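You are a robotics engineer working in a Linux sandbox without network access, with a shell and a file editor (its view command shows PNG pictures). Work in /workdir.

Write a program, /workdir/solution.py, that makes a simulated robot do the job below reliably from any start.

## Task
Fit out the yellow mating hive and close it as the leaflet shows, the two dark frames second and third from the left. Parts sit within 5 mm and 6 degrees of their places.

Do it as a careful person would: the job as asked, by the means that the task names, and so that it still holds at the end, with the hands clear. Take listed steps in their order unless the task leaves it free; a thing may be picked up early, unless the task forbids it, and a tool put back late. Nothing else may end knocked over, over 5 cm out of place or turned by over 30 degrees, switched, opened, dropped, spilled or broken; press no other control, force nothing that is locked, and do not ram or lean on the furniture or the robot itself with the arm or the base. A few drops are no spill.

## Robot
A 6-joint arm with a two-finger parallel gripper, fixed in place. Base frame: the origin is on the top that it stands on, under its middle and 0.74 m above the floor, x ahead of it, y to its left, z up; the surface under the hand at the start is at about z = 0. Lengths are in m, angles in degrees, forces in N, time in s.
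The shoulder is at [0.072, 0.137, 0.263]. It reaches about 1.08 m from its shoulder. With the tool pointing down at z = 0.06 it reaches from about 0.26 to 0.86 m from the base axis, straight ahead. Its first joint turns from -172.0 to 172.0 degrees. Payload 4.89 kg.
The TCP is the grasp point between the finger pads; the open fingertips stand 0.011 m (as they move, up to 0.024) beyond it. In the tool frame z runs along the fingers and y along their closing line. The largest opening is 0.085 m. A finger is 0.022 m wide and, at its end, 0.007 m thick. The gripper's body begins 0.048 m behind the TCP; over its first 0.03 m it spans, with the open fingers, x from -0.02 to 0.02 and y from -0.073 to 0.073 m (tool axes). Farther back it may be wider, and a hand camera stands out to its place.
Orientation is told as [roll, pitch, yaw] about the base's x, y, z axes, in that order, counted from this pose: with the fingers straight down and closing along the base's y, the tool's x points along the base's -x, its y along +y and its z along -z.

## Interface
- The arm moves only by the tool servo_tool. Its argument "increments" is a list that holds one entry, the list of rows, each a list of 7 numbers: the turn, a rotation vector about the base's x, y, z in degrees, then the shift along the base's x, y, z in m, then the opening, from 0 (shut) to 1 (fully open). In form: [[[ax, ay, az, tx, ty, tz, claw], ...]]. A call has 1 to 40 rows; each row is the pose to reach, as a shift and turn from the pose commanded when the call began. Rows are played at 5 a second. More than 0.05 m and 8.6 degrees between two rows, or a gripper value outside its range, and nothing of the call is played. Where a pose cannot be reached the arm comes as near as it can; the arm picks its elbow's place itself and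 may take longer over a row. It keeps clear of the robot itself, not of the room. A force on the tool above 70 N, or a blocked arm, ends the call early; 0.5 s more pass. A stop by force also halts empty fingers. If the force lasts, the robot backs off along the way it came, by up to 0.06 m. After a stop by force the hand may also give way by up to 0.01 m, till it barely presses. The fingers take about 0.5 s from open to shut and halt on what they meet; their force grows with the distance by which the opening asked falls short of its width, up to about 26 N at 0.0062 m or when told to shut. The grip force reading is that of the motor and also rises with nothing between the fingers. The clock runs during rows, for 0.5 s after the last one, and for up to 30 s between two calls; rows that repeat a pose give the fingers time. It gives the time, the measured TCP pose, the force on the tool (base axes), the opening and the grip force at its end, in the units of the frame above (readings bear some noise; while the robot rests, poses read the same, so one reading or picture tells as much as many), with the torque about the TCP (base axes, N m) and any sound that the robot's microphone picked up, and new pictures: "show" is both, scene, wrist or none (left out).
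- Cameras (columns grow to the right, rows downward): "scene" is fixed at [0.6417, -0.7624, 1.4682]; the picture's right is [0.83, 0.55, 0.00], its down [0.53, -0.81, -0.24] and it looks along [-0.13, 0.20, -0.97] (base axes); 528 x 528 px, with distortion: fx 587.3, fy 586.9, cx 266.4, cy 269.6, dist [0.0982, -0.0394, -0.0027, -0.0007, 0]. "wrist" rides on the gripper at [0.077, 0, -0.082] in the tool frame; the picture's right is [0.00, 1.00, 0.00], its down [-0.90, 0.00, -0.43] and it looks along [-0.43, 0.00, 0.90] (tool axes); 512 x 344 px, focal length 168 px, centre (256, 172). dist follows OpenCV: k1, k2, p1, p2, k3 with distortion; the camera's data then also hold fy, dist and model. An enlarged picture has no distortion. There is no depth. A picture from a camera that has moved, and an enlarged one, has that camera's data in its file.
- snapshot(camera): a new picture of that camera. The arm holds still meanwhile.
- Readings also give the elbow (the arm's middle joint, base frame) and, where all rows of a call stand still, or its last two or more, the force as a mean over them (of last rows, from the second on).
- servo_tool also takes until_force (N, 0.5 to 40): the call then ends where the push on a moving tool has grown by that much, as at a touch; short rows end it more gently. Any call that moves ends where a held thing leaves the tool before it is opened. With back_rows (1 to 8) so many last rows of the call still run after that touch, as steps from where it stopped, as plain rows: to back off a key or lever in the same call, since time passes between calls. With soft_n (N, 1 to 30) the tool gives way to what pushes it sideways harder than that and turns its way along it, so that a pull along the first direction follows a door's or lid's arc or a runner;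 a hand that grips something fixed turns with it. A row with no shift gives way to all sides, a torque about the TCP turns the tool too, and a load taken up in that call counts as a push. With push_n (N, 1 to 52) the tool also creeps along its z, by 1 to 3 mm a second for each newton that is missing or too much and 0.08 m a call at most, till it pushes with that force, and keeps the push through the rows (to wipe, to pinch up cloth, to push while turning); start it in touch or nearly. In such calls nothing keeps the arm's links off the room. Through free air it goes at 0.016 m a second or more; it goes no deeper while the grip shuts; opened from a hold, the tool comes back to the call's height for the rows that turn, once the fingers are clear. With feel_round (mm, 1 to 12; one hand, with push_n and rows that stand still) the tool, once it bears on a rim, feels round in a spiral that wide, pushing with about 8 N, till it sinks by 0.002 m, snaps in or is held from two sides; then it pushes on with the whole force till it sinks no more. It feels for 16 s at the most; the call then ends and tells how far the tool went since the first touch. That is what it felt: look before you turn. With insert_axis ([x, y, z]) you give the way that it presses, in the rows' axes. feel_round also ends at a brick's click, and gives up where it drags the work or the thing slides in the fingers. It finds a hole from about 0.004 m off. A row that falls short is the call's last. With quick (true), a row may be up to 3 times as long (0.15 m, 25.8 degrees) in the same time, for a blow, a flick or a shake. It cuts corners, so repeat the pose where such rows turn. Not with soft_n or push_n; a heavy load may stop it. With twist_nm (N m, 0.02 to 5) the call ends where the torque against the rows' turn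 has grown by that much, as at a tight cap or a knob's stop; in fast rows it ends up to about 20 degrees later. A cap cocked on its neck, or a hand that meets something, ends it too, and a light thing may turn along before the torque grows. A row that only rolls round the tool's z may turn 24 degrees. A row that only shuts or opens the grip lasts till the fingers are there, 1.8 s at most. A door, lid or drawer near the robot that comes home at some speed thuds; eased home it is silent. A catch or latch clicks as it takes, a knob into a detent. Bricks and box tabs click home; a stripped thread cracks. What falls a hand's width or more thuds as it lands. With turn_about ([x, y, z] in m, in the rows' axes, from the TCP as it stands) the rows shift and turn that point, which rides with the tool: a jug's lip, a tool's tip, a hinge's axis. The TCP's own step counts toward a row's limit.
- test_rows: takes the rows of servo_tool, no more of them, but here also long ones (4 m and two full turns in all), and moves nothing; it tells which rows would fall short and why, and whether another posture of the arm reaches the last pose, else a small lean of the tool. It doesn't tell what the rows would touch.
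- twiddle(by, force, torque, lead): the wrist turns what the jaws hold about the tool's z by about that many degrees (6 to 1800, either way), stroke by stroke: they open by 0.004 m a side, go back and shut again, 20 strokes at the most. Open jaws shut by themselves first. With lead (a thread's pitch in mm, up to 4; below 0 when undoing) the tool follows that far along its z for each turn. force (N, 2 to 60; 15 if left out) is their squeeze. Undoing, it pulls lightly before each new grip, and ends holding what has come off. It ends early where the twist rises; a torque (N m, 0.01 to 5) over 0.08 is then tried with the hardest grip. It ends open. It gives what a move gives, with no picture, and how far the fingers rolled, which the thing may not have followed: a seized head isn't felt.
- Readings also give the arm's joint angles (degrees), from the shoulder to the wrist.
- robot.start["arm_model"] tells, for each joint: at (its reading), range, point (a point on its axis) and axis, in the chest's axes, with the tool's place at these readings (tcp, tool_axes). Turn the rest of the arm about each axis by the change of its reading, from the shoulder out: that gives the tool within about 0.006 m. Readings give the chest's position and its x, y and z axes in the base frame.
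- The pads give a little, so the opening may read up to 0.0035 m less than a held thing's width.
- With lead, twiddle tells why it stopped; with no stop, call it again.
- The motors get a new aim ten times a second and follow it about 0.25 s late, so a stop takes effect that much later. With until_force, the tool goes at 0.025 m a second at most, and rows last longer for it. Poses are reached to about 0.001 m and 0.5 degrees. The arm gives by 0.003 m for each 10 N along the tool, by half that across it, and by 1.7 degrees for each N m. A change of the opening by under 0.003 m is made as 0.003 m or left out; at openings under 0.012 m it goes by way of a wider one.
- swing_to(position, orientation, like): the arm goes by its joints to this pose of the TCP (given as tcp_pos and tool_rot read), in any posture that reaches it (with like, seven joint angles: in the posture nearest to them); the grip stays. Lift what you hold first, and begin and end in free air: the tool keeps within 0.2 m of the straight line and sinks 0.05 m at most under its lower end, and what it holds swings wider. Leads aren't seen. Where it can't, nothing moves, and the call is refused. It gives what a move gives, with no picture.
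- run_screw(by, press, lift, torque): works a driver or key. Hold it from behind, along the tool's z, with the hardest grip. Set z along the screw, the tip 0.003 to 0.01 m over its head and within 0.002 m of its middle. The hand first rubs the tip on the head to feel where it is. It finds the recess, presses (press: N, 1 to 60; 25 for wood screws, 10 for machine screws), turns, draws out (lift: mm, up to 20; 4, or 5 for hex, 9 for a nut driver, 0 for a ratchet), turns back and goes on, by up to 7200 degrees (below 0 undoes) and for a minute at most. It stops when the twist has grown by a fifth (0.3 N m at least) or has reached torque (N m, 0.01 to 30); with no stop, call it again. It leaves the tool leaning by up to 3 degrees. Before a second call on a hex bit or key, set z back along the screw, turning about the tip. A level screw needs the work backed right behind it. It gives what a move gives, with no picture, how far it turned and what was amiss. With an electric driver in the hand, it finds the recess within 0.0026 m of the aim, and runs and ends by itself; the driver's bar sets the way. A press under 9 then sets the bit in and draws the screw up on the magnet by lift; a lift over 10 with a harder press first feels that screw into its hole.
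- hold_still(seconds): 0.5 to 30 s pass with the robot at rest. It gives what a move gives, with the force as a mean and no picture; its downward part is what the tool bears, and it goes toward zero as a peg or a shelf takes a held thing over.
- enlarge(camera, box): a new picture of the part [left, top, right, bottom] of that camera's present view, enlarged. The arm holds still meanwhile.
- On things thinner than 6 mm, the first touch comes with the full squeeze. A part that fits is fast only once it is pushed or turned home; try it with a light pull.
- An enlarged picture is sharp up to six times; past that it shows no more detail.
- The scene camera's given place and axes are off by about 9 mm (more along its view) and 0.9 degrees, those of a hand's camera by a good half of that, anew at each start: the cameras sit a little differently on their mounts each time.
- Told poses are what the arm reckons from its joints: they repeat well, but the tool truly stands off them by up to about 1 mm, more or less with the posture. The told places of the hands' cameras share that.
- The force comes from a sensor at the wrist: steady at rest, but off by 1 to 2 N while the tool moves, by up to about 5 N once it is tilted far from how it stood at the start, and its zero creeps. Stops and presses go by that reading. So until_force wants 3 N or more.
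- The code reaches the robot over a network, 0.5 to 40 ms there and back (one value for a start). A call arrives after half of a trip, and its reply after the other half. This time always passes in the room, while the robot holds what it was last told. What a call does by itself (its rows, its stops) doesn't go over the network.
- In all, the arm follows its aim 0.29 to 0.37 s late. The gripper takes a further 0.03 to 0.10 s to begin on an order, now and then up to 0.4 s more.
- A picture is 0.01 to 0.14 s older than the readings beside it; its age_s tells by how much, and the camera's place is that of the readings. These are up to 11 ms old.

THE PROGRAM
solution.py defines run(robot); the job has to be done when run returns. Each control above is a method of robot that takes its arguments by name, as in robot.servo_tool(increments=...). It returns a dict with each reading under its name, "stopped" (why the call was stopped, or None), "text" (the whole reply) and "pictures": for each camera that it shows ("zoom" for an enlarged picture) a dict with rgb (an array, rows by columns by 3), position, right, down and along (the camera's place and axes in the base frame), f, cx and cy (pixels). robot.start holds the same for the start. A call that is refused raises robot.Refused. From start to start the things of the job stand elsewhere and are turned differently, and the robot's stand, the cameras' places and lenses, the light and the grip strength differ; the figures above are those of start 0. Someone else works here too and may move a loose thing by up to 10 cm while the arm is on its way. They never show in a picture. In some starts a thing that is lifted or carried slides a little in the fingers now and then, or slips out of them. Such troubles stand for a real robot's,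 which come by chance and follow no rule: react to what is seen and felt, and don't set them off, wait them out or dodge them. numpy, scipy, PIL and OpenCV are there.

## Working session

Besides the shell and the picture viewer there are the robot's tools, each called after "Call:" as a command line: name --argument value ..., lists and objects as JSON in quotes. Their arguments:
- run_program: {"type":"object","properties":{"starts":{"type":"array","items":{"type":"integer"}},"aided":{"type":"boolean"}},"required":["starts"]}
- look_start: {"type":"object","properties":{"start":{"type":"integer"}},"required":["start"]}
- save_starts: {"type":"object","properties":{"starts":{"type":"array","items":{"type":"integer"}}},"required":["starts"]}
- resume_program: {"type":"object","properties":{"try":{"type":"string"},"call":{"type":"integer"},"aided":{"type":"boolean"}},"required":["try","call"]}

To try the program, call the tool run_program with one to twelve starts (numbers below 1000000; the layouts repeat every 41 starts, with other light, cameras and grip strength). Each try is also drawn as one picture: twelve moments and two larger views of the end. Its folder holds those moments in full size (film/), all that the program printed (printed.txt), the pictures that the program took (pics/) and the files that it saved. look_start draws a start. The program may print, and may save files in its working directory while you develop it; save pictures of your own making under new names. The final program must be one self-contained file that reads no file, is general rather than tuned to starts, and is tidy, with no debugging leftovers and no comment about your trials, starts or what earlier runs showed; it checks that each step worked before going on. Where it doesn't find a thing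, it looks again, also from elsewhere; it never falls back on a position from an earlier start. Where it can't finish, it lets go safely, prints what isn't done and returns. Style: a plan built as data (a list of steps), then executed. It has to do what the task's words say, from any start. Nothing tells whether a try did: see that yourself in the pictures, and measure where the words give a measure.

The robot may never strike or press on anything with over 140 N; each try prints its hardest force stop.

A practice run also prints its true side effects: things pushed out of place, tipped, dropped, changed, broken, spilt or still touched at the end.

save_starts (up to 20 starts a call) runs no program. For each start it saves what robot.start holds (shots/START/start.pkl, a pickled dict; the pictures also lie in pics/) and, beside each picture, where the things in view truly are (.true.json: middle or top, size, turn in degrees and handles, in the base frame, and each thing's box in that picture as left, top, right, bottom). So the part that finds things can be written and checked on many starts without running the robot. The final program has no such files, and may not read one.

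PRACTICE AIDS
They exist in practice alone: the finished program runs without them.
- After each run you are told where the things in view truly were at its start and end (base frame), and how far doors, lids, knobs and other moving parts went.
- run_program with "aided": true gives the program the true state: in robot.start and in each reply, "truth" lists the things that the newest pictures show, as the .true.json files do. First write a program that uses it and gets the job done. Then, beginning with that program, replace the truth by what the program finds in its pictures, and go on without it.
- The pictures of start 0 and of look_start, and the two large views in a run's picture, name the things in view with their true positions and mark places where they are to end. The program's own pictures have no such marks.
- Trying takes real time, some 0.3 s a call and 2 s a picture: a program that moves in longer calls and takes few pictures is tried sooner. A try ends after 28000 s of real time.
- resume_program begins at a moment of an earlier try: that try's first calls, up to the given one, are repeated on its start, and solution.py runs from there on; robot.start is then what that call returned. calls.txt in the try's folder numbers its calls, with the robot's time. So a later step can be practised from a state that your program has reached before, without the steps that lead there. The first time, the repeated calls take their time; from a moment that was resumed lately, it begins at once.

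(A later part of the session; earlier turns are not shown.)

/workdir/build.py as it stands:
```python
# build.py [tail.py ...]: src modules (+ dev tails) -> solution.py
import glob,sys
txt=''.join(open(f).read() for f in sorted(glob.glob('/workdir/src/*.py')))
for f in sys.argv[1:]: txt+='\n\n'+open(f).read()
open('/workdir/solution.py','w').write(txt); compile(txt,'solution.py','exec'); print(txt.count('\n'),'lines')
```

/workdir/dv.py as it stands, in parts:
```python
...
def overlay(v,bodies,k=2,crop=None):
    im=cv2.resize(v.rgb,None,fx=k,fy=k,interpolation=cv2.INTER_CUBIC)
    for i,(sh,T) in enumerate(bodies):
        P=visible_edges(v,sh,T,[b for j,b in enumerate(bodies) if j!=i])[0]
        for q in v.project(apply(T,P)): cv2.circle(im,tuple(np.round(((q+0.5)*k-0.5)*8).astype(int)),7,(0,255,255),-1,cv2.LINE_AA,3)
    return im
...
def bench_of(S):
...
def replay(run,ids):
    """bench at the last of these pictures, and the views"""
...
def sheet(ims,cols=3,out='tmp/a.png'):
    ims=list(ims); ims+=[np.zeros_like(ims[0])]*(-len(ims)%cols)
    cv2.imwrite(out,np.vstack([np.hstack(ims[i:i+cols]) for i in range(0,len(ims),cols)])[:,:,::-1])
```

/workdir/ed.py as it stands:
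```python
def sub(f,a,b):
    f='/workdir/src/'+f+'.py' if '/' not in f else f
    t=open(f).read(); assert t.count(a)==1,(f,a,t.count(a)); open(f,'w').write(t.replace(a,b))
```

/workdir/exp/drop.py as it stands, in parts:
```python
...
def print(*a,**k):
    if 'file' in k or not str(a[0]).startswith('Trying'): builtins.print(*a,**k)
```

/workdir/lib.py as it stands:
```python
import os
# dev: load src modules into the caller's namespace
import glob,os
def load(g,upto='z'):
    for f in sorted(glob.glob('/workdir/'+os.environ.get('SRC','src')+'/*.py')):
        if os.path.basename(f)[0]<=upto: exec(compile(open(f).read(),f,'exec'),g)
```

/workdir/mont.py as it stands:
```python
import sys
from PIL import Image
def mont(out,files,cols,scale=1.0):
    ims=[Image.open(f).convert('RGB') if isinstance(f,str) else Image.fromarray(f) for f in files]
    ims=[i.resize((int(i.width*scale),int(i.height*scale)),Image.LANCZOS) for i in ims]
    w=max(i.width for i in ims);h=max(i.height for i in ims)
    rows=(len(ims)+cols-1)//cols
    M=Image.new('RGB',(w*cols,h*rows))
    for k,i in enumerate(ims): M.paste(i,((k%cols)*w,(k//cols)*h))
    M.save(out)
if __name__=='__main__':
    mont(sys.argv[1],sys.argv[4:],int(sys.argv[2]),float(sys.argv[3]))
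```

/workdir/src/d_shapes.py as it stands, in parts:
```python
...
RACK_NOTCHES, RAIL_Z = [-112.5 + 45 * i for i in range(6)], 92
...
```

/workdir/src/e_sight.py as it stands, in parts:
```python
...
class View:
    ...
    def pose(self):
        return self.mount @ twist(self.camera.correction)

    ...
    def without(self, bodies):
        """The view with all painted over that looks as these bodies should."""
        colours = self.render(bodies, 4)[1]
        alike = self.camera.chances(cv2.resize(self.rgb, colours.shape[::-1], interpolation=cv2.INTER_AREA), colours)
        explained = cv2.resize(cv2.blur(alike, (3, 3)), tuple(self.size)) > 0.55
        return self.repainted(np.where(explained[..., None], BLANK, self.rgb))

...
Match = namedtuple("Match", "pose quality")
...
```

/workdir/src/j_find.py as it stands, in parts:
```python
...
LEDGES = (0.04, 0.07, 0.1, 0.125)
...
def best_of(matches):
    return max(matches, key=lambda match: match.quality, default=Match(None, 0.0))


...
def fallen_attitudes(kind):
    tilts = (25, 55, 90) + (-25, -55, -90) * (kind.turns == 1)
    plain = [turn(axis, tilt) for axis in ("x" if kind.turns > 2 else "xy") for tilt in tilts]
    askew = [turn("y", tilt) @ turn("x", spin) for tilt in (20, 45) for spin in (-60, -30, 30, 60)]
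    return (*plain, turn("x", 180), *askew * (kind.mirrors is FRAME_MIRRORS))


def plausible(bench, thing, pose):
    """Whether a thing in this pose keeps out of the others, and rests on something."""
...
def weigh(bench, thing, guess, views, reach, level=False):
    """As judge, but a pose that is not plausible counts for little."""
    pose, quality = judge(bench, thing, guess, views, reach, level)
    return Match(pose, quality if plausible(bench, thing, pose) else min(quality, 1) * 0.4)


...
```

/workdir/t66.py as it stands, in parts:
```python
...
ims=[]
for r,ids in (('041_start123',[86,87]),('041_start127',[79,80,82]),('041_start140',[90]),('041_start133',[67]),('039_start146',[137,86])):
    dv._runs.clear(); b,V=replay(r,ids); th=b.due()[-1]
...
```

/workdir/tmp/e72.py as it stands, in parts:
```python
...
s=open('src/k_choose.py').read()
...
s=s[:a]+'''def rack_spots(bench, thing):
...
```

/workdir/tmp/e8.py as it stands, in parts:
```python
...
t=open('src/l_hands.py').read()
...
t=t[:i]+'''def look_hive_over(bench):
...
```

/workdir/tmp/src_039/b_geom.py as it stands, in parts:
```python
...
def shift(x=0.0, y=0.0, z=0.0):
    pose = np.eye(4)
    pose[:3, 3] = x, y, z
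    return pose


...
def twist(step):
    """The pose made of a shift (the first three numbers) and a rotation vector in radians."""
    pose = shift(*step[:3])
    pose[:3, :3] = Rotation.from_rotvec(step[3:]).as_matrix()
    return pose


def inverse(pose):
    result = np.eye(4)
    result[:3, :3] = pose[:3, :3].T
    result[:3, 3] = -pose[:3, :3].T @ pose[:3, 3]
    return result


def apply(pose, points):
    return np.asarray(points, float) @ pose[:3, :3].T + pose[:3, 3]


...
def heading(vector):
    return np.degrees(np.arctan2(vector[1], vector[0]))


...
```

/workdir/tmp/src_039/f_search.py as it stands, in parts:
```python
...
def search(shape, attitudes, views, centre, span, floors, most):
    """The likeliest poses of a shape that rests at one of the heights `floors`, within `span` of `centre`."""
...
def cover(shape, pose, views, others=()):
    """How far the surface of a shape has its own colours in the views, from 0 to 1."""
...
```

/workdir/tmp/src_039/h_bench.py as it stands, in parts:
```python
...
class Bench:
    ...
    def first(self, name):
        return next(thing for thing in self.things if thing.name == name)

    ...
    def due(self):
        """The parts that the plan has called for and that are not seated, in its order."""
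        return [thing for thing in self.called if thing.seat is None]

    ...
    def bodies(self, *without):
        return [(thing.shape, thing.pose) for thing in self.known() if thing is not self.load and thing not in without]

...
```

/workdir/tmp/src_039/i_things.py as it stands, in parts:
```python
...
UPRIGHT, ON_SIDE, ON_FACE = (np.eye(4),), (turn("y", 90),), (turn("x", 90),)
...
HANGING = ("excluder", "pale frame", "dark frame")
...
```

View /workdir/tmp/a.png

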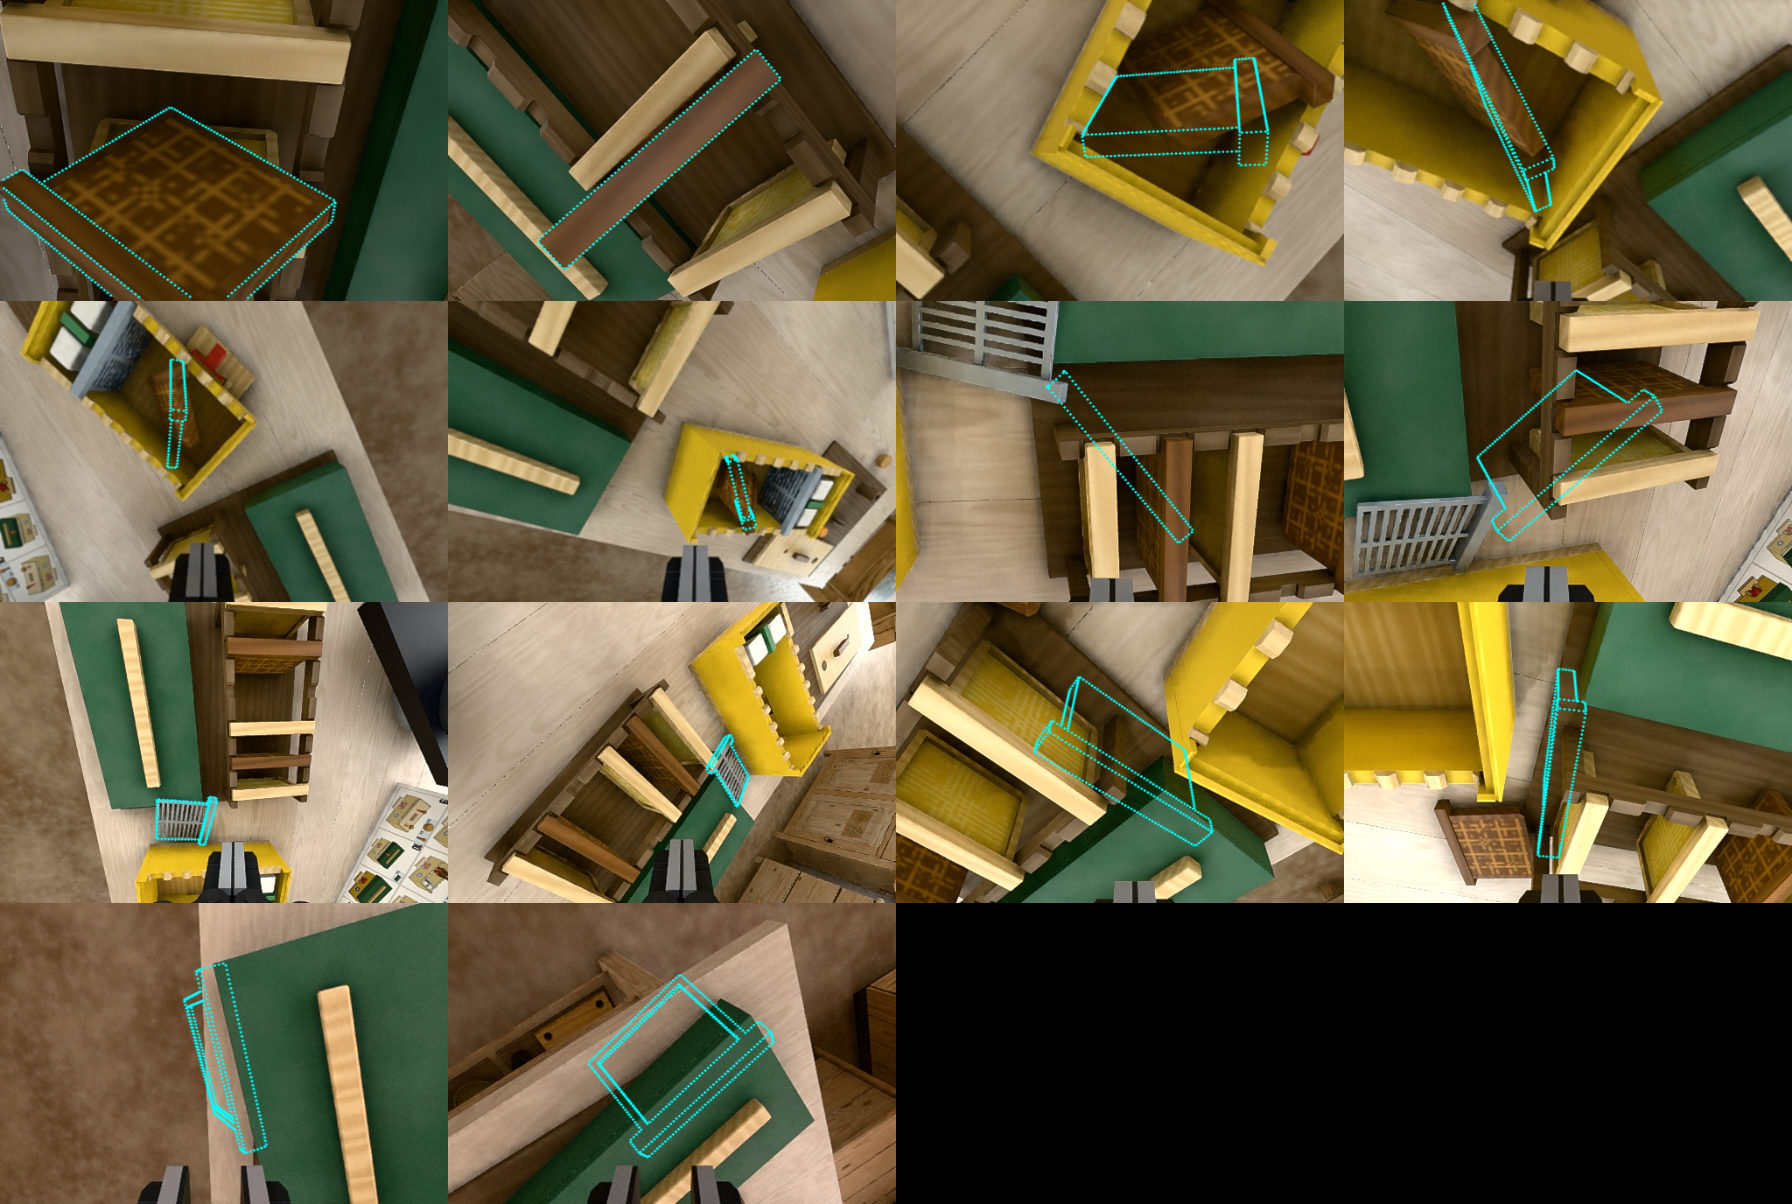

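```bash
cd /workdir && cat > t67.py <<'EOF'
from dv import *
import dv
SH=[]
for r,ids,true in (('041_start127',[79,80],(602,-67,63)),('041_start127',[81,82,83],(602,-67,63))):
    b,V=replay(r,ids); th=b.due()[-1]
    print([t for t in V[0].truth if 'dark' in t['name']])
    U=[v.without(b.bodies(th)) for v in V]
    G=search(th.shape,th.kind.attitudes+fallen_attitudes(th.kind),U,th.middle,0.2,(0.016,)+LEDGES,40)
    R=[]
    for g in G:
        m=weigh(b,th,g,V,0.01); mid=apply(m.pose,th.shape.middle)*1e3
        R.append((m.quality,m.pose))
        print('%.2f cov %.2f ucov %.2f'%(m.quality,cover(th.shape,m.pose,V,b.bodies(th)),cover(th.shape,m.pose,U,b.bodies(th))),(apply(g,th.shape.middle)*1e3).round(),mid.round(),'%.0f'%np.linalg.norm(mid-true),m.pose[2,:3].round(2),plausible(b,th,m.pose))
    rng=np.random.default_rng(0); best=Match(*max(R,key=lambda x:x[0])[::-1])
    for k in range(60):
        about=shift(*apply(best.pose,th.shape.middle))
        m=weigh(b,th,about@twist(rng.normal(0,[0.012]*3+[0.35]*3))@inverse(about)@best.pose@(UPRIGHT+th.kind.mirrors)[k%4],V,0.01)
        if m.quality>best.quality: best=m; print(k,'%.2f'%m.quality,(apply(m.pose,th.shape.middle)*1e3).round(),m.pose[2,:3].round(2))
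    SH+=[overlay(v,[(th.shape,best.pose)],1) for v in V]
sheet(SH,3)
EOF
python t67.py
```

```text
Traceback (most recent call last):
  File "/workdir/t67.py", line 6, in <module>
    print([t for t in V[0].truth if 'dark' in t['name']])
                                              ~^^^^^^^^
TypeError: string indices must be integers, not 'str'
```

```bash
cd /workdir && sed -i "s/    print(\[t for t in V\[0\].truth.*/    print(str(V[0].truth)[:100])/" t67.py && python t67.py
```

```text
{'hive': [{'name': 'mating hive body', 'centre': [0.634, -0.044, 0.059], 'size': [0.25, 0.162, 0.118
0.17 cov 0.56 ucov 0.55 [606. -69.  58.] [613. -66.  56.] 13 [-0.47 -0.06  0.88] False
0.16 cov 0.58 ucov 0.55 [606. -69.  65.] [612. -66.  57.] 12 [-0.59 -0.23  0.77] False
0.22 cov 0.56 ucov 0.44 [618. -92.  76.] [613. -94.  73.] 31 [-0.03  1.   -0.02] True
0.40 cov 0.54 ucov 0.41 [612. -92.  60.] [601. -96.  60.] 29 [0.02 0.01 1.  ] True
0.19 cov 0.59 ucov 0.55 [600. -69.  65.] [598. -71.  58.] 8 [-0.53  0.49  0.69] False
0.11 cov 0.56 ucov 0.50 [618. -92.  77.] [629. -87.  73.] 35 [0.02 0.58 0.81] False
0.37 cov 0.54 ucov 0.41 [600. -98.  60.] [594. -97.  61.] 31 [0.01 0.   1.  ] True
0.15 cov 0.60 ucov 0.55 [589. -81.  66.] [588. -80.  62.] 19 [-0.56 -0.63  0.54] False
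0.23 cov 0.52 ucov 0.48 [595. -86.  90.] [591. -86.  83.] 30 [-0.51  0.67  0.54] True
0.33 cov 0.59 ucov 0.57 [600. -86.  77.] [595. -86.  71.] 22 [-0.34 -0.41  0.85] True
0.28 cov 0.56 ucov 0.53 [595. -81.  89.] [593. -81.  79.] 23 [-0.54 -0.38  0.75] True
0.27 cov 0.53 ucov 0.44 [612. -92.  76.] [612. -90.  73.] 27 [-0.    1.   -0.02] True
0.15 cov 0.53 ucov 0.47 [595. -98.  77.] [591. -94.  75.] 31 [0.05 0.39 0.92] False
0.25 cov 0.57 ucov 0.52 [618. -92.  81.] [620. -87.  76.] 30 [0.03 0.83 0.56] False
0.30 cov 0.57 ucov 0.53 [606. -81.  82.] [608. -76.  75.] 16 [-0.48  0.    0.88] True
0.12 cov 0.58 ucov 0.52 [606. -75.  70.] [608. -70.  63.] 7 [-0.63 -0.08  0.77] False
0.17 cov 0.59 ucov 0.55 [618. -63.  46.] [619. -64.  48.] 23 [-0.62 -0.03  0.78] False
0.08 cov 0.54 ucov 0.50 [589. -86.  79.] [583. -86.  74.] 29 [-0.41  0.67  0.62] False
0.14 cov 0.55 ucov 0.49 [589. -86.  66.] [589. -83.  59.] 21 [-0.57  0.7   0.43] False
0.29 cov 0.60 ucov 0.55 [600. -81.  90.] [599. -84.  85.] 28 [-0.52 -0.74  0.42] True
0.09 cov 0.49 ucov 0.44 [600. -81.  77.] [607. -80.  75.] 18 [-0.29  0.4   0.87] False
0.27 cov 0.57 ucov 0.52 [595. -81.  77.] [590. -79.  71.] 18 [-0.42  0.45  0.79] True
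0.12 cov 0.59 ucov 0.54 [624. -63.  66.] [622. -63.  61.] 20 [-0.6  -0.56  0.57] False
0.22 cov 0.52 ucov 0.42 [600. -75.  90.] [598. -72.  80.] 18 [-0.65 -0.69  0.32] True
0.31 cov 0.57 ucov 0.53 [600. -75.  89.] [598. -78.  77.] 18 [-0.53  0.45  0.72] True
0.60 cov 0.58 ucov 0.55 [583. -92.  79.] [582. -91.  75.] 33 [-0.36 -0.81  0.47] True
0.16 cov 0.54 ucov 0.53 [606. -92. 103.] [608. -92. 102.] 47 [-0.32 -0.87  0.38] False
0.13 cov 0.56 ucov 0.50 [629. -75.  24.] [635. -77.  27.] 49 [-0.98  0.12  0.16] False
0.30 cov 0.55 ucov 0.52 [618. -75.  76.] [606. -71.  74.] 13 [ 0.03  1.   -0.03] True
0.31 cov 0.54 ucov 0.40 [595. -86.  66.] [590. -85.  61.] 22 [-0.68 -0.68  0.26] True
0.08 cov 0.53 ucov 0.48 [624. -63.  79.] [618. -63.  76.] 21 [-0.36 -0.84  0.4 ] False
0.22 cov 0.50 ucov 0.48 [600. -92. 103.] [602. -89.  90.] 34 [-0.33  0.79  0.52] True
0.07 cov 0.42 ucov 0.38 [583. -86. 101.] [584. -88.  99.] 45 [-0.3   0.46  0.84] False
0.30 cov 0.51 ucov 0.41 [595. -81.  78.] [593. -82.  70.] 19 [-0.95  0.12  0.29] True
0.10 cov 0.50 ucov 0.47 [618. -75.  76.] [620. -77.  77.] 25 [-0.    0.99 -0.12] False
0.25 cov 0.51 ucov 0.39 [595. -86.  65.] [588. -89.  58.] 27 [-0.75  0.27  0.6 ] True
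0.08 cov 0.55 ucov 0.48 [612. -75.  46.] [612. -73.  45.] 21 [-0.62  0.17  0.77] False
0.07 cov 0.53 ucov 0.48 [612. -81.  65.] [613. -78.  61.] 16 [-0.5   0.36  0.78] False
0.11 cov 0.56 ucov 0.50 [612. -92.  84.] [619. -87.  81.] 32 [-0.03  0.03  1.  ] False
0.09 cov 0.51 ucov 0.46 [606. -75.  58.] [607. -74.  55.] 12 [-0.33  0.09  0.94] False
{'hive': [{'name': 'mating hive body', 'centre': [0.634, -0.044, 0.059], 'size': [0.25, 0.162, 0.118
0.20 cov 0.58 ucov 0.58 [612. -69.  65.] [607. -67.  63.] 5 [-0.6  -0.31  0.74] False
0.19 cov 0.56 ucov 0.54 [600. -69.  89.] [599. -68.  80.] 17 [-0.61 -0.4   0.68] False
0.20 cov 0.56 ucov 0.54 [606. -75.  58.] [616. -71.  57.] 16 [-0.44 -0.09  0.9 ] False
0.64 cov 0.59 ucov 0.57 [600. -75.  79.] [597. -75.  75.] 15 [-0.34 -0.83  0.44] True
0.22 cov 0.60 ucov 0.58 [606. -75.  70.] [605. -69.  62.] 4 [-0.64 -0.19  0.74] False
0.17 cov 0.51 ucov 0.51 [600. -81.  79.] [593. -79.  76.] 20 [-0.33  0.84  0.42] False
0.21 cov 0.60 ucov 0.57 [600. -81.  79.] [597. -79.  69.] 14 [-0.37 -0.84  0.4 ] False
0.50 cov 0.54 ucov 0.51 [595. -81.  82.] [602. -80.  79.] 20 [-0.43  0.05  0.9 ] True
0.16 cov 0.54 ucov 0.52 [612. -75.  66.] [604. -70.  64.] 4 [-0.57  0.74  0.36] False
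0.19 cov 0.58 ucov 0.57 [606. -81.  77.] [609. -79.  74.] 18 [-0.28 -0.45  0.85] False
0.35 cov 0.57 ucov 0.54 [595. -86.  90.] [592. -86.  92.] 36 [-0.58 -0.76  0.31] True
0.17 cov 0.55 ucov 0.53 [606. -86.  77.] [619. -82.  74.] 25 [0.08 0.33 0.94] False
0.99 cov 0.63 ucov 0.62 [606. -75.  66.] [604. -70.  62.] 4 [-0.54 -0.83  0.14] True
0.17 cov 0.52 ucov 0.51 [600. -81.  90.] [595. -79.  90.] 30 [-0.55  0.75  0.36] False
0.17 cov 0.60 ucov 0.58 [606. -75.  66.] [608. -71.  61.] 8 [-0.54 -0.75  0.38] False
0.51 cov 0.58 ucov 0.54 [595. -69.  65.] [591. -73.  63.] 13 [-0.59  0.36  0.73] True
0.20 cov 0.58 ucov 0.56 [612. -69.  46.] [612. -64.  47.] 19 [-0.63 -0.12  0.77] False
0.15 cov 0.60 ucov 0.58 [600. -86.  76.] [594. -82.  73.] 20 [ 0.13  0.99 -0.11] False
0.53 cov 0.52 ucov 0.49 [606. -86.  76.] [604. -84.  72.] 19 [-0.06  0.99  0.1 ] True
0.16 cov 0.52 ucov 0.47 [583. -92. 101.] [576. -94.  98.] 51 [-0.34 -0.46  0.82] False
0.19 cov 0.56 ucov 0.50 [606. -81.  66.] [611. -78.  62.] 14 [-0.69  0.61  0.38] False
0.16 cov 0.56 ucov 0.53 [600. -81.  79.] [605. -78.  73.] 15 [-0.23  0.83  0.5 ] False
0.13 cov 0.56 ucov 0.48 [600. -98. 103.] [599. -99. 100.] 49 [-0.32  0.87  0.38] False
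0.62 cov 0.55 ucov 0.53 [589. -86. 103.] [587. -85.  98.] 42 [-0.34 -0.81  0.48] True
0.16 cov 0.60 ucov 0.59 [612. -81.  81.] [611. -78.  77.] 20 [0.09 0.84 0.53] False
0.17 cov 0.52 ucov 0.46 [595. -81.  90.] [600. -80.  83.] 24 [-0.71  0.61  0.36] False
0.22 cov 0.50 ucov 0.40 [600. -98.  60.] [ 583. -101.   65.] 39 [-0.01  0.02  1.  ] False
0.19 cov 0.55 ucov 0.48 [612. -92.  60.] [607. -91.  62.] 25 [-0.03 -0.03  1.  ] False
0.15 cov 0.55 ucov 0.48 [606. -81.  65.] [614. -80.  55.] 20 [-0.59  0.3   0.75] False
0.17 cov 0.53 ucov 0.46 [600. -81.  78.] [601. -80.  71.] 15 [-0.94 -0.14 -0.31] False
0.13 cov 0.56 ucov 0.48 [618. -75.  48.] [619. -74.  41.] 29 [-0.97 -0.19 -0.14] False
0.20 cov 0.52 ucov 0.47 [583. -98. 101.] [580. -96.  97.] 50 [0.06 0.5  0.87] False
0.17 cov 0.56 ucov 0.50 [629. -69.  24.] [631. -72.  25.] 48 [-0.97  0.15  0.19] False
0.16 cov 0.52 ucov 0.49 [600. -75.  77.] [609. -75.  65.] 11 [-0.28  0.5   0.82] False
0.21 cov 0.60 ucov 0.59 [606. -81.  60.] [609. -76.  65.] 11 [-0.11 -0.14 -0.98] False
0.17 cov 0.55 ucov 0.51 [612. -63.  66.] [609. -61.  67.] 10 [-0.65 -0.56  0.51] False
0.15 cov 0.53 ucov 0.49 [600. -75.  79.] [604. -74.  65.] 7 [-0.21 -0.85  0.49] False
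0.21 cov 0.54 ucov 0.50 [600. -81.  77.] [594. -82.  69.] 18 [-0.35  0.46  0.81] False
0.20 cov 0.55 ucov 0.48 [629. -69.  24.] [630. -68.  21.] 51 [-0.96 -0.06 -0.26] False
0.41 cov 0.51 ucov 0.46 [583. -86. 120.] [580. -89. 118.] 64 [-0.62 -0.7   0.36] True
```

```bash
cd /workdir && cat > tmp/e78.py <<'EOF'
from ed import sub
sub('j_find','for tilt in (20, 45) for spin in (-60, -30, 30, 60)]','for tilt in (20, 42) for spin in (-90, -60, -30, 30, 60, 90)]')
sub('j_find','''    mirrors = UPRIGHT + kind.mirrors * (not filled and (fallen or kind.turns == 1))
    return best_of(matches + [weigh(bench, thing, match.pose @ mirror, views, reach)
                              for match in matches[:2 + fallen] for mirror in mirrors])''','''    mirrors = UPRIGHT + kind.mirrors * (not filled and (fallen or kind.turns == 1))
    return best_of(matches + [weigh(bench, thing, match.pose @ mirror, views, reach)
                              for match in matches[:2 + 2 * fallen] for mirror in mirrors])''')
EOF
PYTHONPATH=. python tmp/e78.py && python build.py && python t65.py 0 1 2 4 5 6 7 8 9 10 11; cat t48.py; cat exp/drop.py exp/drop2.py; cat ev2.sh
```

```text
2001 lines
0 041_start146 dark frame True err 1 [469. -29.   7.] tilt 89 right 1.07 wrong 0.68 14s
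1 041_start146 dark frame True err 1 [469. -30.   7.] tilt 89 right 1.08 wrong 0.4 19s
2 041_start146 dark frame True err 1 [469. -30.   6.] tilt 91 right 1.18 wrong 0.83 24s
4 041_start140 dark frame True err 1 [354. -49.  10.] tilt 94 right 1.24 wrong 0.72 18s
5 041_start123 dark frame True err 1 [ 194. -337.  111.] tilt 41 right 1.15 wrong 0.75 16s
6 041_start127 dark frame True err 34 [582. -91.  75.] tilt 62 right 0.19 wrong 0.61 16s
7 041_start127 dark frame True err 4 [604. -70.  62.] tilt 81 right 0.98 wrong 0.69 20s
8 041_start133 excluder False err 121 [ 428. -166.   58.] tilt 1 right 0.39 wrong 0.44 12s
9 041_start133 excluder True err 1 [ 547. -169.   35.] tilt 95 right 0.72 wrong 0.64 16s
10 039_start146 pale frame True err 1 [465. -46.  12.] tilt 86 right 1.02 wrong 0.56 18s
11 039_start146 pale frame False err 1270 [ 425. -493.   42.] tilt 26 right None wrong 0.4 16s
# judge() qualities on logged looks; argv: src dir, scale, runs
import sys,os; SRC=sys.argv[1]; os.environ['SRC']=SRC
from dv import *
import dv
K=float(sys.argv[2]); Q={}
for r in sys.argv[3:]:
    def rp(ids):
        b,V=replay(r,ids)
        for v in V: v.rgb=np.clip(v.rgb*K+0.5,0,255).astype(np.uint8)
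        return b,V
    mp=dv.make_palette; dv.make_palette=lambda g:None
    n=int(re.search(r'recognise hive \[(\d+),',open(f'runs/{r}/log.txt').read().split('take stock')[1]).group(1))
    b,V=rp(list(range(8))+list(range(n,n+4))); dv.make_palette=mp; t0=time.time(); b.camera.balance(V); pal=b.camera.palette; dt=time.time()-t0; dv.make_palette=lambda g:None
    q={}
    for l in open(f'runs/{r}/log.txt').read().split('STEP 3')[1].split('\n'):
        m=re.search(r' recognise (.*?) \[([\d, ]+)\] \w+ q \[.*?\] \[(.*?)\]',l)
        if not m: continue
        b,V=rp([int(x) for x in m.group(2).split(',')]); b.camera.palette=pal
        mid=np.array(m.group(3).split(),float)*MM; t=min([t for t in b.known() if t.name==m.group(1)],key=lambda t:np.linalg.norm(t.middle-mid))
        if np.linalg.norm(t.middle-mid)>0.004 or t.seat is not None: continue
        q.setdefault(t.name,[]).append(judge(b,t,t.pose,V,0.005).quality)
    dv.make_palette=mp; dv._runs.clear()
    print('%-12s'%r,' '.join('%s %.2f/%.2f'%(k.replace('entrance ','').replace('queen ','')[:4],np.mean(v),np.min(v)) for k,v in sorted(q.items())),'%.1fs'%dt,flush=True)
# ---- dev tail: drop each part once, on purpose
_D.cap=5200
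class _X: rng=None; mode=None; tried=set(); step=-1; modes=None
_MODES={'entrance slide':'lmh','feeder':'mh','candy block':'llmh','excluder':'mh','dark frame':'mh','pale frame':'mh','crown board':'mh','cork':'lmh','queen cage':'lmh','roof':'mh'}
def _drop(b):
    a=b.arm; a.set_fingers(b.load_width+0.006); b.arm.robot.hold_still(seconds=1); 
    _log(' DROP',b.load.name,_X.mode,'from',_f(apply(a.pose@b.load_pose,b.load.shape.middle),1e3,0)); _X.mode=None
    a.move(shift(z=0.004)@a.pose); a.set_fingers(0); raise Trouble('dropped on purpose')
_take0=take
def take(b,t,tr):
    if _X.mode=='l':
        _take0(b,t,tr._replace(rise=0.025)); d=_X.rng.normal(0,1,2)
        if t.name not in HANGING: b.arm.move(b.arm.pose@twist([0,0,0,*(unit(d)*np.radians(7)),0]))
        _drop(b)
    _take0(b,t,tr)
_swing0=Arm.swing
def _swing(arm,steps,speed=0.17):
    b=_D.bench
    if b.load and _X.mode in('m','h'):
        _swing0(arm,steps if _X.mode=='h' else steps[:max(2,int(len(steps)*_X.rng.uniform(0.3,0.9)))],speed); _drop(b)
    return _swing0(arm,steps,speed)
Arm.swing=_swing
_install0=install
def install(b,name,*a):
    if _X.rng is None: _X.rng=np.random.default_rng(int(abs(b.hive.pose[0,3])*1e7)%100000)
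    _X.mode=_X.rng.choice(list(_MODES[name])) if _X.rng.uniform()<_P.get(name,1) else None
    n=_D.n; t=_tm.time(); m=_X.mode
    try: _install0(b,name,*a); r='ok'
    except Trouble as e:
        r='FAILED '+str(e)
        loose=[x for x in b.things if x.name==name and x.seat is None]
    if m: _log(' RESULT',name,m,r,'calls',_D.n-n,'%.0fs'%(_tm.time()-t))
    if r!='ok': builtins.print(name,m,r)
_P={'pale frame':0.5,'dark frame':0.6,'crown board':0.5,'roof':0.5,'feeder':0.6}
import builtins
def print(*a,**k):
    if 'file' in k or not str(a[0]).startswith('Trying'): builtins.print(*a,**k)
_P={n:float(n in HANGING) for n in KINDS}; _P['pale frame']=0.8
for _n in HANGING: _MODES[_n]='mmmmh'
_D.stop=14
# ev2.sh RUN: drops, transfers, troubles
for r in "$@"; do echo "== $r"; grep -E 'DROP|RESULT|TROUBLE|transfer|heard|sits_well' runs/$r/log.txt | awk '/DROP/{f=1} f' | grep -v 'dropped on purpose' | sed -e 's/  */ /g' -e 's/servo.*heard/heard/' -e 's/ width/ w/; s/ open [0-9.]* rise [0-9]*//' | cut -d' ' -f2,5- | cut -c1-130 | head -${N:-24}; done
```

```bash
cd /workdir && N=60 bash ev2.sh 041_start140 041_start133; cat t63.py
```

```text
== 041_start140
194 DROP excluder h from [609 -29 165]
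207 sits_well excluder True q [1.54] off [1.2] 0.2 err[0.7 0.4 -0.3] dyaw -0.0 tilt 0.1/0.0
207 RESULT excluder h ok calls 27 67s
212 transfer dark frame to hive final cost 0.4 lean 11,11 w 16.0 drop 0 grip [0.0 -2.9 101.4] 0s
221 DROP dark frame m from [440 -182 206]
252 transfer pale frame to None REST cost 0.4 lean 13,13 w 16.0 drop 0 grip [-0.0 2.9 101.4] 15s
301 TROUBLE the pale frame would not go into its place
326 transfer pale frame to None REST cost 0.6 lean 11,12 w 16.0 drop 0 grip [0.0 -2.9 101.4] 6s
377 TROUBLE the pale frame would not go into its place
401 transfer pale frame to None REST cost 1.1 lean 0,4 w 16.0 drop 0 grip [-0.0 0.0 101.7] 8s
454 TROUBLE the pale frame would not go into its place
466 TROUBLE the pale frame would not go into its place
478 TROUBLE the pale frame would not go into its place
503 transfer pale frame to None REST cost 1.2 lean 19,22 w 16.0 drop 0 grip [0.0 -5.1 100.7] 7s
555 TROUBLE the pale frame would not go into its place
563 TROUBLE the pale frame would not go into its place
575 TROUBLE the pale frame would not go into its place
585 RESULT dark frame m FAILED the pale frame would not go into its place calls 378 1680s
593 transfer pale frame to None REST cost 1.0 lean 0,0 w 16.0 drop 0 grip [-0.0 0.0 101.7] 6s
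605 heard: thud
606 DROP pale frame m from [314 -225 159]
628 transfer pale frame to None REST cost 1.1 lean 11,11 w 16.0 drop 0 grip [0.0 -2.9 101.4] 9s
669 transfer pale frame to None REST cost 0.4 lean 11,13 w 16.0 drop 0 grip [-0.0 2.9 101.4] 22s
720 TROUBLE the pale frame would not go into its place
750 transfer pale frame to None REST cost 1.7 lean 21,21 w 16.0 drop 0 grip [0.0 -5.1 100.7] 8s
786 transfer pale frame to None REST cost 1.4 lean 11,13 w 16.0 drop 0 grip [-0.0 2.9 101.4] 9s
838 TROUBLE the pale frame would not go into its place
869 transfer pale frame to None REST cost 2.0 lean 0,0 w 16.0 drop 0 grip [-0.0 0.0 101.7] 9s
922 TROUBLE the pale frame would not go into its place
952 transfer pale frame to None REST cost 2.1 lean 12,11 w 16.0 drop 0 grip [0.0 -2.9 101.4] 8s
976 TROUBLE the pale frame slipped out
998 transfer pale frame to None REST cost 2.3 lean 29,31 w 16.0 drop 0 grip [0.0 -7.3 99.6] 10s
2632 pale frame to None REST cost 2.7 lean 21,21 w 16.0 drop 0 grip [0.0 -5.1 100.7] 11s
2815 pale frame to None REST cost 2.4 lean 11,13 w 16.0 drop 0 grip [-0.0 2.9 101.4] 10s
2848 the pale frame did not come up
== 041_start133
164 DROP excluder m from [428 -166 183]
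194 TROUBLE no way was found to take the excluder
212 TROUBLE no way was found to take the excluder
228 TROUBLE no way was found to take the excluder
246 TROUBLE no way was found to take the excluder
246 RESULT excluder m FAILED no way was found to take the excluder calls 94 352s
254 TROUBLE no way was found to take the excluder
275 TROUBLE no way was found to take the excluder
297 TROUBLE no way was found to take the excluder
319 TROUBLE no way was found to take the excluder
319 RESULT dark frame m FAILED no way was found to take the excluder calls 73 310s
332 TROUBLE no way was found to take the excluder
356 TROUBLE no way was found to take the excluder
381 TROUBLE no way was found to take the excluder
406 TROUBLE no way was found to take the excluder
406 RESULT dark frame h FAILED no way was found to take the excluder calls 87 432s
423 TROUBLE no way was found to take the excluder
452 TROUBLE no way was found to take the excluder
482 TROUBLE no way was found to take the excluder
512 TROUBLE no way was found to take the excluder
512 RESULT pale frame m FAILED no way was found to take the excluder calls 106 494s
534 TROUBLE no way was found to take the excluder
567 TROUBLE no way was found to take the excluder
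599 TROUBLE no way was found to take the excluder
631 TROUBLE no way was found to take the excluder
631 RESULT pale frame m FAILED no way was found to take the excluder calls 119 590s
658 TROUBLE no way was found to take the excluder
695 TROUBLE no way was found to take the excluder
732 TROUBLE no way was found to take the excluder
770 TROUBLE no way was found to take the excluder
770 RESULT pale frame m FAILED no way was found to take the excluder calls 139 659s
770 TROUBLE dev stop
from dv import *
import dv
rng=np.random.default_rng(1)
for run in sys.argv[1:]:
    St=pickle.load(open(f'runs/{run}/log.pkl','rb'))[1]
    for step in (8,9):
        S=[s for s in St if s['step']==step+1]; S0=[s for s in St if s['step']==step]
        S0=dict(S0[0],gains=None); b=bench_of(S0); th=b.things[S[0]['called'][-1]]; th.spot=Spot(b.hive,*PLAN[step][4:])
        sp=free_spots(b,th,(turn('y',90),),3); room=Room(b.bodies(th)); R=rack_spots(b,th)
        lug=[g for g in th.kind.grips if abs(g.pose[2,1])>0.9]
        print(run,th.name,'rack',b.first('frame rack').pose[:2,3],'place ok',[sum(place_cost(b,room,g,r)[0]<9 for g in lug if points_down(r.goal,g)) for r in R],'of',len(lug))
        res=[]
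        for s in sp[::2]:
            th.pose=s.goal
            picks=sum(pick_cost(b,room,th.shape,th.pose,g,0.11)[0]<9 for g in lug if points_down(th.pose,g))
            tr=best_transfer(b,th,th.pose,R)
            res.append('%d:%s'%(picks,'%.1f'%tr.cost if tr else '-'))
        print('   ',*res,flush=True)
```

```bash
cd /workdir && awk '/transfer pale frame to None REST cost 0.4 lean 13/{f=1} f' runs/041_start140/log.txt | cut -c1-190 | head -64
```

```text
 252   602   941  transfer pale frame to None REST cost 0.4 lean 13,13 width 16.0 open 30.0 rise 110 drop 0 grip [-0.0 2.9 101.4] 15s
 252   602   941  > locate pale frame
 253   624   961    servo 7 [-39 -67 -10]  z 246.5 F [-0.1 0.2 -0.8] w 0.0 g 36 
 254   624   961   pic 95 zoom 2.8 eye [375 -324 301]
 255   628   965    servo 15 [-114 -75 -14]  z 232.0 F [-0.7 0.4 1.3] w 0.0 g 36 
 256   628   966   pic 96 zoom 3.3 eye [152 -363 337]
 256   628   967  recognise pale frame [95, 96] True q [0.69 1.23 1.23 1.23] [221 -322 60] err[-0.3 0.2 -0.2] dyaw 0.1 tilt 0.2/0.0 2s
 256   628   967  > take pale frame
 257   632   971    servo 12 [46 90 -51]  z 180.8 F [-0.5 0.6 0.2] w 29.9 g 0 
 258   632   972   pic 97 zoom 1.7 eye [142 -246 245]
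 258   632   972  recognise pale frame [97] True q [1.51] [222 -322 60] err[0.9 0.3 -0.2] dyaw 0.1 tilt 0.2/0.0 0s
 259   636   975    servo 17 [11 -10 -64] {'until_force': 4.0} z 117.6 F [-1.0 0.6 0.0] w 29.9 g 0 
 260   638   977    servo 3 [0 0 0]  z 117.6 F [-0.7 0.8 0.5] w 16.1 g 44 
 261   644   984    servo 27 [0 0 110] {'until_force': 12} z 227.3 F [-0.3 1.0 -0.9] w 16.1 g 45 
 261   644   984  > set_down 
 261   644   984  > line_up 
 262   645   986    servo 4 [-1 -0 -11]  z 216.5 F [-0.4 0.7 -0.3] w 16.1 g 45 
 263   645   987   pic 98 zoom 1.9 eye [156 -251 279]
 263   645   987  load pale frame [98] q [0.64 0.55] moved [0.1 1.4 0.5] [-0.0 -0.0 0.1] err[1.4 0.2 -0.3] dyaw -0.4 tilt 4.9/5.0
 264   654   998    servo 40 [-1 -1 -93] {'until_force': 4.0} z 122.9 F [-0.3 0.5 -0.2] w 16.1 g 45 STOP stopped in row 40: the force on the tool changed by as much as was asked; the command
 265   658  1003    servo 17 [0 1 94]  z 217.4 F [-0.3 0.3 -0.5] w 16.1 g 45 
 265   658  1003  > line_up 
 266   660  1005    servo 4 [0 -0 -0]  z 217.2 F [-0.5 0.6 -0.6] w 16.1 g 45 
 267   660  1005   pic 99 zoom 1.9 eye [155 -252 281]
 267   660  1005  load pale frame [99] q [0.66 0.54] moved [-0.1 -0.4 -0.0] [0.1 -0.0 -0.0] err[1.2 0.4 -0.6] dyaw -0.4 tilt 5.2/5.0
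 268   669  1016    servo 40 [0 -0 -94] {'until_force': 4.0} z 122.8 F [-0.4 0.9 -0.6] w 16.1 g 45 STOP stopped in row 40: the force on the tool changed by as much as was asked; the commande
 269   673  1021    servo 17 [0 0 94]  z 216.7 F [-0.4 1.1 -0.6] w 16.1 g 44 
 269   673  1021  > line_up 
 270   674  1024    servo 4 [-1 -0 0]  z 217.5 F [-0.9 1.1 -0.8] w 16.1 g 45 
 271   674  1025   pic 100 zoom 1.9 eye [156 -254 281]
 271   674  1025  load pale frame [100] q [0.66 0.51] moved [-0.1 0.2 0.1] [0.1 -0.0 -0.0] err[1.2 0.0 -0.5] dyaw -0.4 tilt 4.8/5.0
 272   683  1035    servo 40 [0 -0 -94] {'until_force': 4.0} z 122.7 F [-0.4 0.8 -0.6] w 16.1 g 44 
 273   684  1036    servo 1 [0 0 0] {'until_force': 4.0} z 122.8 F [-0.6 0.6 -0.2] w 16.1 g 45 
 274   685  1038    servo 9 [0 -1 -9] {'until_force': 4.0} z 122.6 F [-0.6 0.7 -0.2] w 16.1 g 45 STOP stopped in row 3: the force on the tool changed by as much as was asked; the commanded p
 275   689  1043    servo 17 [1 -1 95]  z 217.2 F [-0.1 0.3 -0.8] w 16.1 g 45 
 275   689  1043  > line_up 
 276   690  1045    servo 4 [-2 1 -0]  z 216.9 F [-0.1 0.7 -0.5] w 16.1 g 45 
 277   690  1045   pic 101 zoom 1.9 eye [155 -253 280]
 277   690  1045  load pale frame [101] q [0.65 0.51] moved [0.0 0.1 0.2] [0.1 0.0 -0.0] err[1.6 0.0 -0.2] dyaw 0.2 tilt 4.9/5.0
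 278   699  1056    servo 40 [-1 1 -91] {'until_force': 4.0} z 126.1 F [-0.1 0.6 -0.2] w 16.1 g 45 
 279   700  1058    servo 2 [0 -0 -2] {'until_force': 4.0} z 123.2 F [-0.5 1.0 -0.4] w 16.1 g 45 
 280   701  1059    servo 9 [-0 1 -9] {'until_force': 4.0} z 122.6 F [-0.5 0.6 -0.6] w 16.1 g 45 STOP stopped in row 3: the force on the tool changed by as much as was asked; the commanded p
 281   705  1064    servo 17 [-1 1 95]  z 217.1 F [-0.2 0.8 -0.6] w 16.1 g 44 
 281   705  1064  > line_up 
 282   706  1066    servo 4 [1 -2 0]  z 217.4 F [-0.3 1.2 -0.1] w 16.1 g 45 
 283   706  1067   pic 102 zoom 1.9 eye [155 -252 280]
 283   706  1067  load pale frame [102] q [0.66 0.52] moved [0.0 -0.1 -0.0] [0.1 0.0 -0.0] err[1.9 0.4 -0.7] dyaw 0.2 tilt 5.4/5.0
 284   711  1072    servo 40 [0 0 -75] {'until_force': 4.0} z 196.0 F [0.2 1.1 0.8] w 16.1 g 45 STOP stopped in row 20: the force on the tool changed by as much as was asked; the commanded p
 285   712  1074    servo 5 [0 -0 21]  z 217.3 F [-0.1 0.6 -0.6] w 16.1 g 45 
 285   712  1074  > line_up 
 286   714  1076    servo 4 [0 -0 -0]  z 217.4 F [-0.5 0.9 -0.2] w 16.1 g 45 
 287   714  1077   pic 103 zoom 1.9 eye [155 -253 280]
 287   714  1077  load pale frame [103] q [0.65 0.53] moved [-0.0 -0.2 0.1] [0.1 0.0 0.0] err[1.3 -0.3 -0.8] dyaw -0.4 tilt 5.3/5.0
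 288   719  1083    servo 40 [0 0 -75] {'until_force': 4.0} z 195.1 F [-0.8 0.9 0.5] w 16.1 g 45 STOP stopped in row 20: the force on the tool changed by as much as was asked; the commanded 
 289   720  1085    servo 5 [0 0 22]  z 217.6 F [-0.5 0.6 -0.6] w 16.1 g 45 
 289   720  1085  > line_up 
 290   722  1087    servo 4 [-0 -0 -0]  z 217.4 F [-0.1 0.9 -0.8] w 16.1 g 45 
 291   722  1087   pic 104 zoom 1.9 eye [155 -253 281]
 291   722  1087  load pale frame [104] q [0.66 0.54] moved [-0.1 -0.1 0.1] [0.0 0.0 0.0] err[1.9 0.1 -0.9] dyaw -0.4 tilt 5.1/5.0
 292   730  1099    servo 40 [0 1 -94] {'until_force': 4.0} z 123.0 F [-0.2 0.9 -0.6] w 16.1 g 45 
 293   731  1100    servo 1 [0 0 0] {'until_force': 4.0} z 123.1 F [-0.9 0.7 -0.5] w 16.1 g 44 
 294   732  1102    servo 9 [0 1 -9] {'until_force': 4.0} z 122.3 F [0.1 0.7 0.2] w 16.1 g 45 STOP stopped in row 3: the force on the tool changed by as much as was asked; the commanded pose
 295   736  1108    servo 17 [1 1 95]  z 217.9 F [-0.2 0.7 -0.6] w 16.1 g 44 
 295   736  1108  > line_up 
```

```bash
cd /workdir && cat > t68.py <<'EOF'
from dv import *
import dv
for run in sys.argv[1:]:
    St=pickle.load(open(f'runs/{run}/log.pkl','rb'))[1]
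    S=dict([s for s in St if s['step']==8][0],gains=None); b=bench_of(S); R=b.first('frame rack').pose
    print(run)
    for t in b.things:
        if t.name in HANGING:
            h=inverse(R)@t.home; c=apply(h,t.shape.cores[0])*1e3
            print('   %-11s'%t.name,c.round(1),'off notch %.1f'%min((c[0]-n for n in RACK_NOTCHES),key=abs),'up',h[:3,2].round(3),'yaw %.1f'%((heading(h[:3,0])+90)%180-90))
EOF
python t68.py 041_start140 041_start123 041_start146 041_start127 $(ls runs | grep ^038)
```

```text
041_start140
   excluder    [-21.7   0.7  98.1] off notch 0.8 up [-0.002 -0.001  1.   ] yaw -0.2
   pale frame  [-112.4    0.5   97.8] off notch 0.1 up [0.086 0.    0.996] yaw 0.1
   pale frame  [23.7  0.1 98.2] off notch 1.2 up [ 0.    -0.003  1.   ] yaw -0.4
   pale frame  [113.5  -0.2  97.8] off notch 1.0 up [-0.002 -0.003  1.   ] yaw -0.1
   dark frame  [68.5  0.9 96.9] off notch 1.0 up [ 0.    -0.003  1.   ] yaw -0.2
   dark frame  [-66.6   0.1  97.7] off notch 0.9 up [-0.001 -0.004  1.   ] yaw -0.2
041_start123
   excluder    [-22.5   0.4  98.5] off notch -0.0 up [-0.001 -0.002  1.   ] yaw -0.3
   pale frame  [112.6   0.2  98.5] off notch 0.1 up [-0.001 -0.002  1.   ] yaw 0.1
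   pale frame  [22.4  0.2 99.1] off notch -0.1 up [0.001 0.002 1.   ] yaw -0.7
   pale frame  [-113.3   -0.4   98. ] off notch -0.8 up [ 0.121 -0.021  0.992] yaw -0.1
   dark frame  [-67.6   0.3  97.5] off notch -0.1 up [-0.001 -0.002  1.   ] yaw 0.1
   dark frame  [67.2  0.6 97.2] off notch -0.3 up [-0.001 -0.002  1.   ] yaw 0.1
041_start146
   excluder    [-21.7   0.7  99.2] off notch 0.8 up [ 0. -0.  1.] yaw -0.3
   pale frame  [-112.2    0.2   98.8] off notch 0.3 up [ 0. -0.  1.] yaw 0.4
   pale frame  [112.9  -0.6  99.4] off notch 0.4 up [ 0. -0.  1.] yaw 0.1
   pale frame  [ 23.2  -0.5 100.4] off notch 0.7 up [ 0. -0.  1.] yaw 0.3
   dark frame  [68.3  0.2 98.2] off notch 0.8 up [ 0. -0.  1.] yaw -0.0
   dark frame  [-66.4  -0.4  98.4] off notch 1.1 up [ 0. -0.  1.] yaw -0.2
041_start127
   excluder    [-21.3   0.4  98.1] off notch 1.2 up [ 0.    -0.003  1.   ] yaw -0.3
   pale frame  [-111.6    0.5   98.2] off notch 0.9 up [ 0.001 -0.003  1.   ] yaw 0.1
   pale frame  [24.   0.1 97.9] off notch 1.5 up [ 0.    -0.003  1.   ] yaw -0.3
   pale frame  [113.8  -0.1  97.4] off notch 1.3 up [ 0.001 -0.003  1.   ] yaw -0.2
   dark frame  [-66.4   0.7  97.8] off notch 1.1 up [ 0.001 -0.003  1.   ] yaw 0.0
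   dark frame  [68.5 -0.1 97.6] off notch 1.0 up [ 0.001 -0.003  1.   ] yaw -0.8
038_start100
   excluder    [-21.6   0.8  98.3] off notch 0.9 up [-0.    -0.002  1.   ] yaw -0.0
   pale frame  [-112.     0.6   97.9] off notch 0.5 up [-0.    -0.002  1.   ] yaw 0.3
   pale frame  [23.5  0.1 98.5] off notch 1.0 up [ 0.001 -0.001  1.   ] yaw 0.0
   pale frame  [113.3   0.7  97.6] off notch 0.8 up [-0.    -0.002  1.   ] yaw -0.1
   dark frame  [68.4  1.  97.1] off notch 0.9 up [-0.    -0.002  1.   ] yaw 0.2
   dark frame  [-66.4   0.4  97.7] off notch 1.1 up [-0.    -0.002  1.   ] yaw -0.1
038_start103
   excluder    [-22.2  -0.2  98.4] off notch 0.3 up [ 0.    -0.002  1.   ] yaw 0.1
   pale frame  [23.  -0.5 98.6] off notch 0.5 up [ 0.003 -0.002  1.   ] yaw 0.1
   pale frame  [113.4  -0.2  98. ] off notch 0.9 up [0.002 0.001 1.   ] yaw -0.3
   pale frame  [-112.5   -1.3   99.1] off notch 0.0 up [ 0.    -0.002  1.   ] yaw 0.8
   dark frame  [68.3 -0.4 97.9] off notch 0.8 up [ 0.003 -0.004  1.   ] yaw -0.2
   dark frame  [-66.8  -0.4  97.9] off notch 0.7 up [ 0.    -0.002  1.   ] yaw 0.3
038_start104
   excluder    [-22.    0.5  98.8] off notch 0.5 up [-0.001 -0.001  1.   ] yaw -0.3
   pale frame  [-112.8    1.    98.3] off notch -0.3 up [-0.001 -0.001  1.   ] yaw 0.2
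   pale frame  [112.7   0.3  98.4] off notch 0.2 up [-0.001 -0.001  1.   ] yaw -0.1
   pale frame  [23.   0.4 99.2] off notch 0.5 up [-0.001 -0.001  1.   ] yaw 0.1
   dark frame  [68.   0.8 97.6] off notch 0.5 up [-0.001 -0.001  1.   ] yaw -0.2
   dark frame  [-67.   -0.1  98.2] off notch 0.5 up [-0.001 -0.001  1.   ] yaw -0.3
038_start87
   excluder    [-21.5   0.5  99. ] off notch 1.0 up [-0.003  0.     1.   ] yaw -0.6
   pale frame  [23.7  0.2 99.4] off notch 1.2 up [ 0.    -0.003  1.   ] yaw -0.5
   pale frame  [-112.    -0.2   99.6] off notch 0.5 up [ 0.    -0.003  1.   ] yaw 0.0
   pale frame  [113.   -0.1  99.2] off notch 0.5 up [ 0.    -0.003  1.   ] yaw -0.5
   dark frame  [-66.5   0.   98.9] off notch 1.0 up [ 0.    -0.003  1.   ] yaw -0.1
   dark frame  [67.9 -0.2 98.6] off notch 0.4 up [ 0.    -0.003  1.   ] yaw -0.6
038_start90
   excluder    [-22.7   0.7  98.2] off notch -0.2 up [ 0.    -0.001  1.   ] yaw -0.1
   pale frame  [112.5   0.6  97.8] off notch -0.0 up [ 0.    -0.001  1.   ] yaw 0.1
   pale frame  [21.9 -0.2 99.2] off notch -0.6 up [ 0.    -0.001  1.   ] yaw 0.2
   pale frame  [-112.7    1.3   97.8] off notch -0.2 up [ 0.    -0.001  1.   ] yaw 0.3
   dark frame  [-67.3   0.8  98.4] off notch 0.2 up [ 0.    -0.002  1.   ] yaw -0.2
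   dark frame  [67.   0.3 97.7] off notch -0.5 up [-0.002  0.     1.   ] yaw -0.2
038_start93
   excluder    [-21.8  -0.2  98.7] off notch 0.7 up [ 0.    -0.002  1.   ] yaw -0.0
   pale frame  [-112.2    0.4   98.3] off notch 0.3 up [ 0.068 -0.011  0.998] yaw 0.1
   pale frame  [23.3 -0.1 99.2] off notch 0.8 up [ 0.001 -0.002  1.   ] yaw -0.0
   pale frame  [113.    0.   98.3] off notch 0.5 up [ 0.    -0.002  1.   ] yaw -0.1
   dark frame  [68.3  0.  97.6] off notch 0.8 up [-0.002 -0.003  1.   ] yaw 0.2
   dark frame  [-66.7  -0.3  98. ] off notch 0.8 up [ 0.    -0.002  1.   ] yaw -0.1
```

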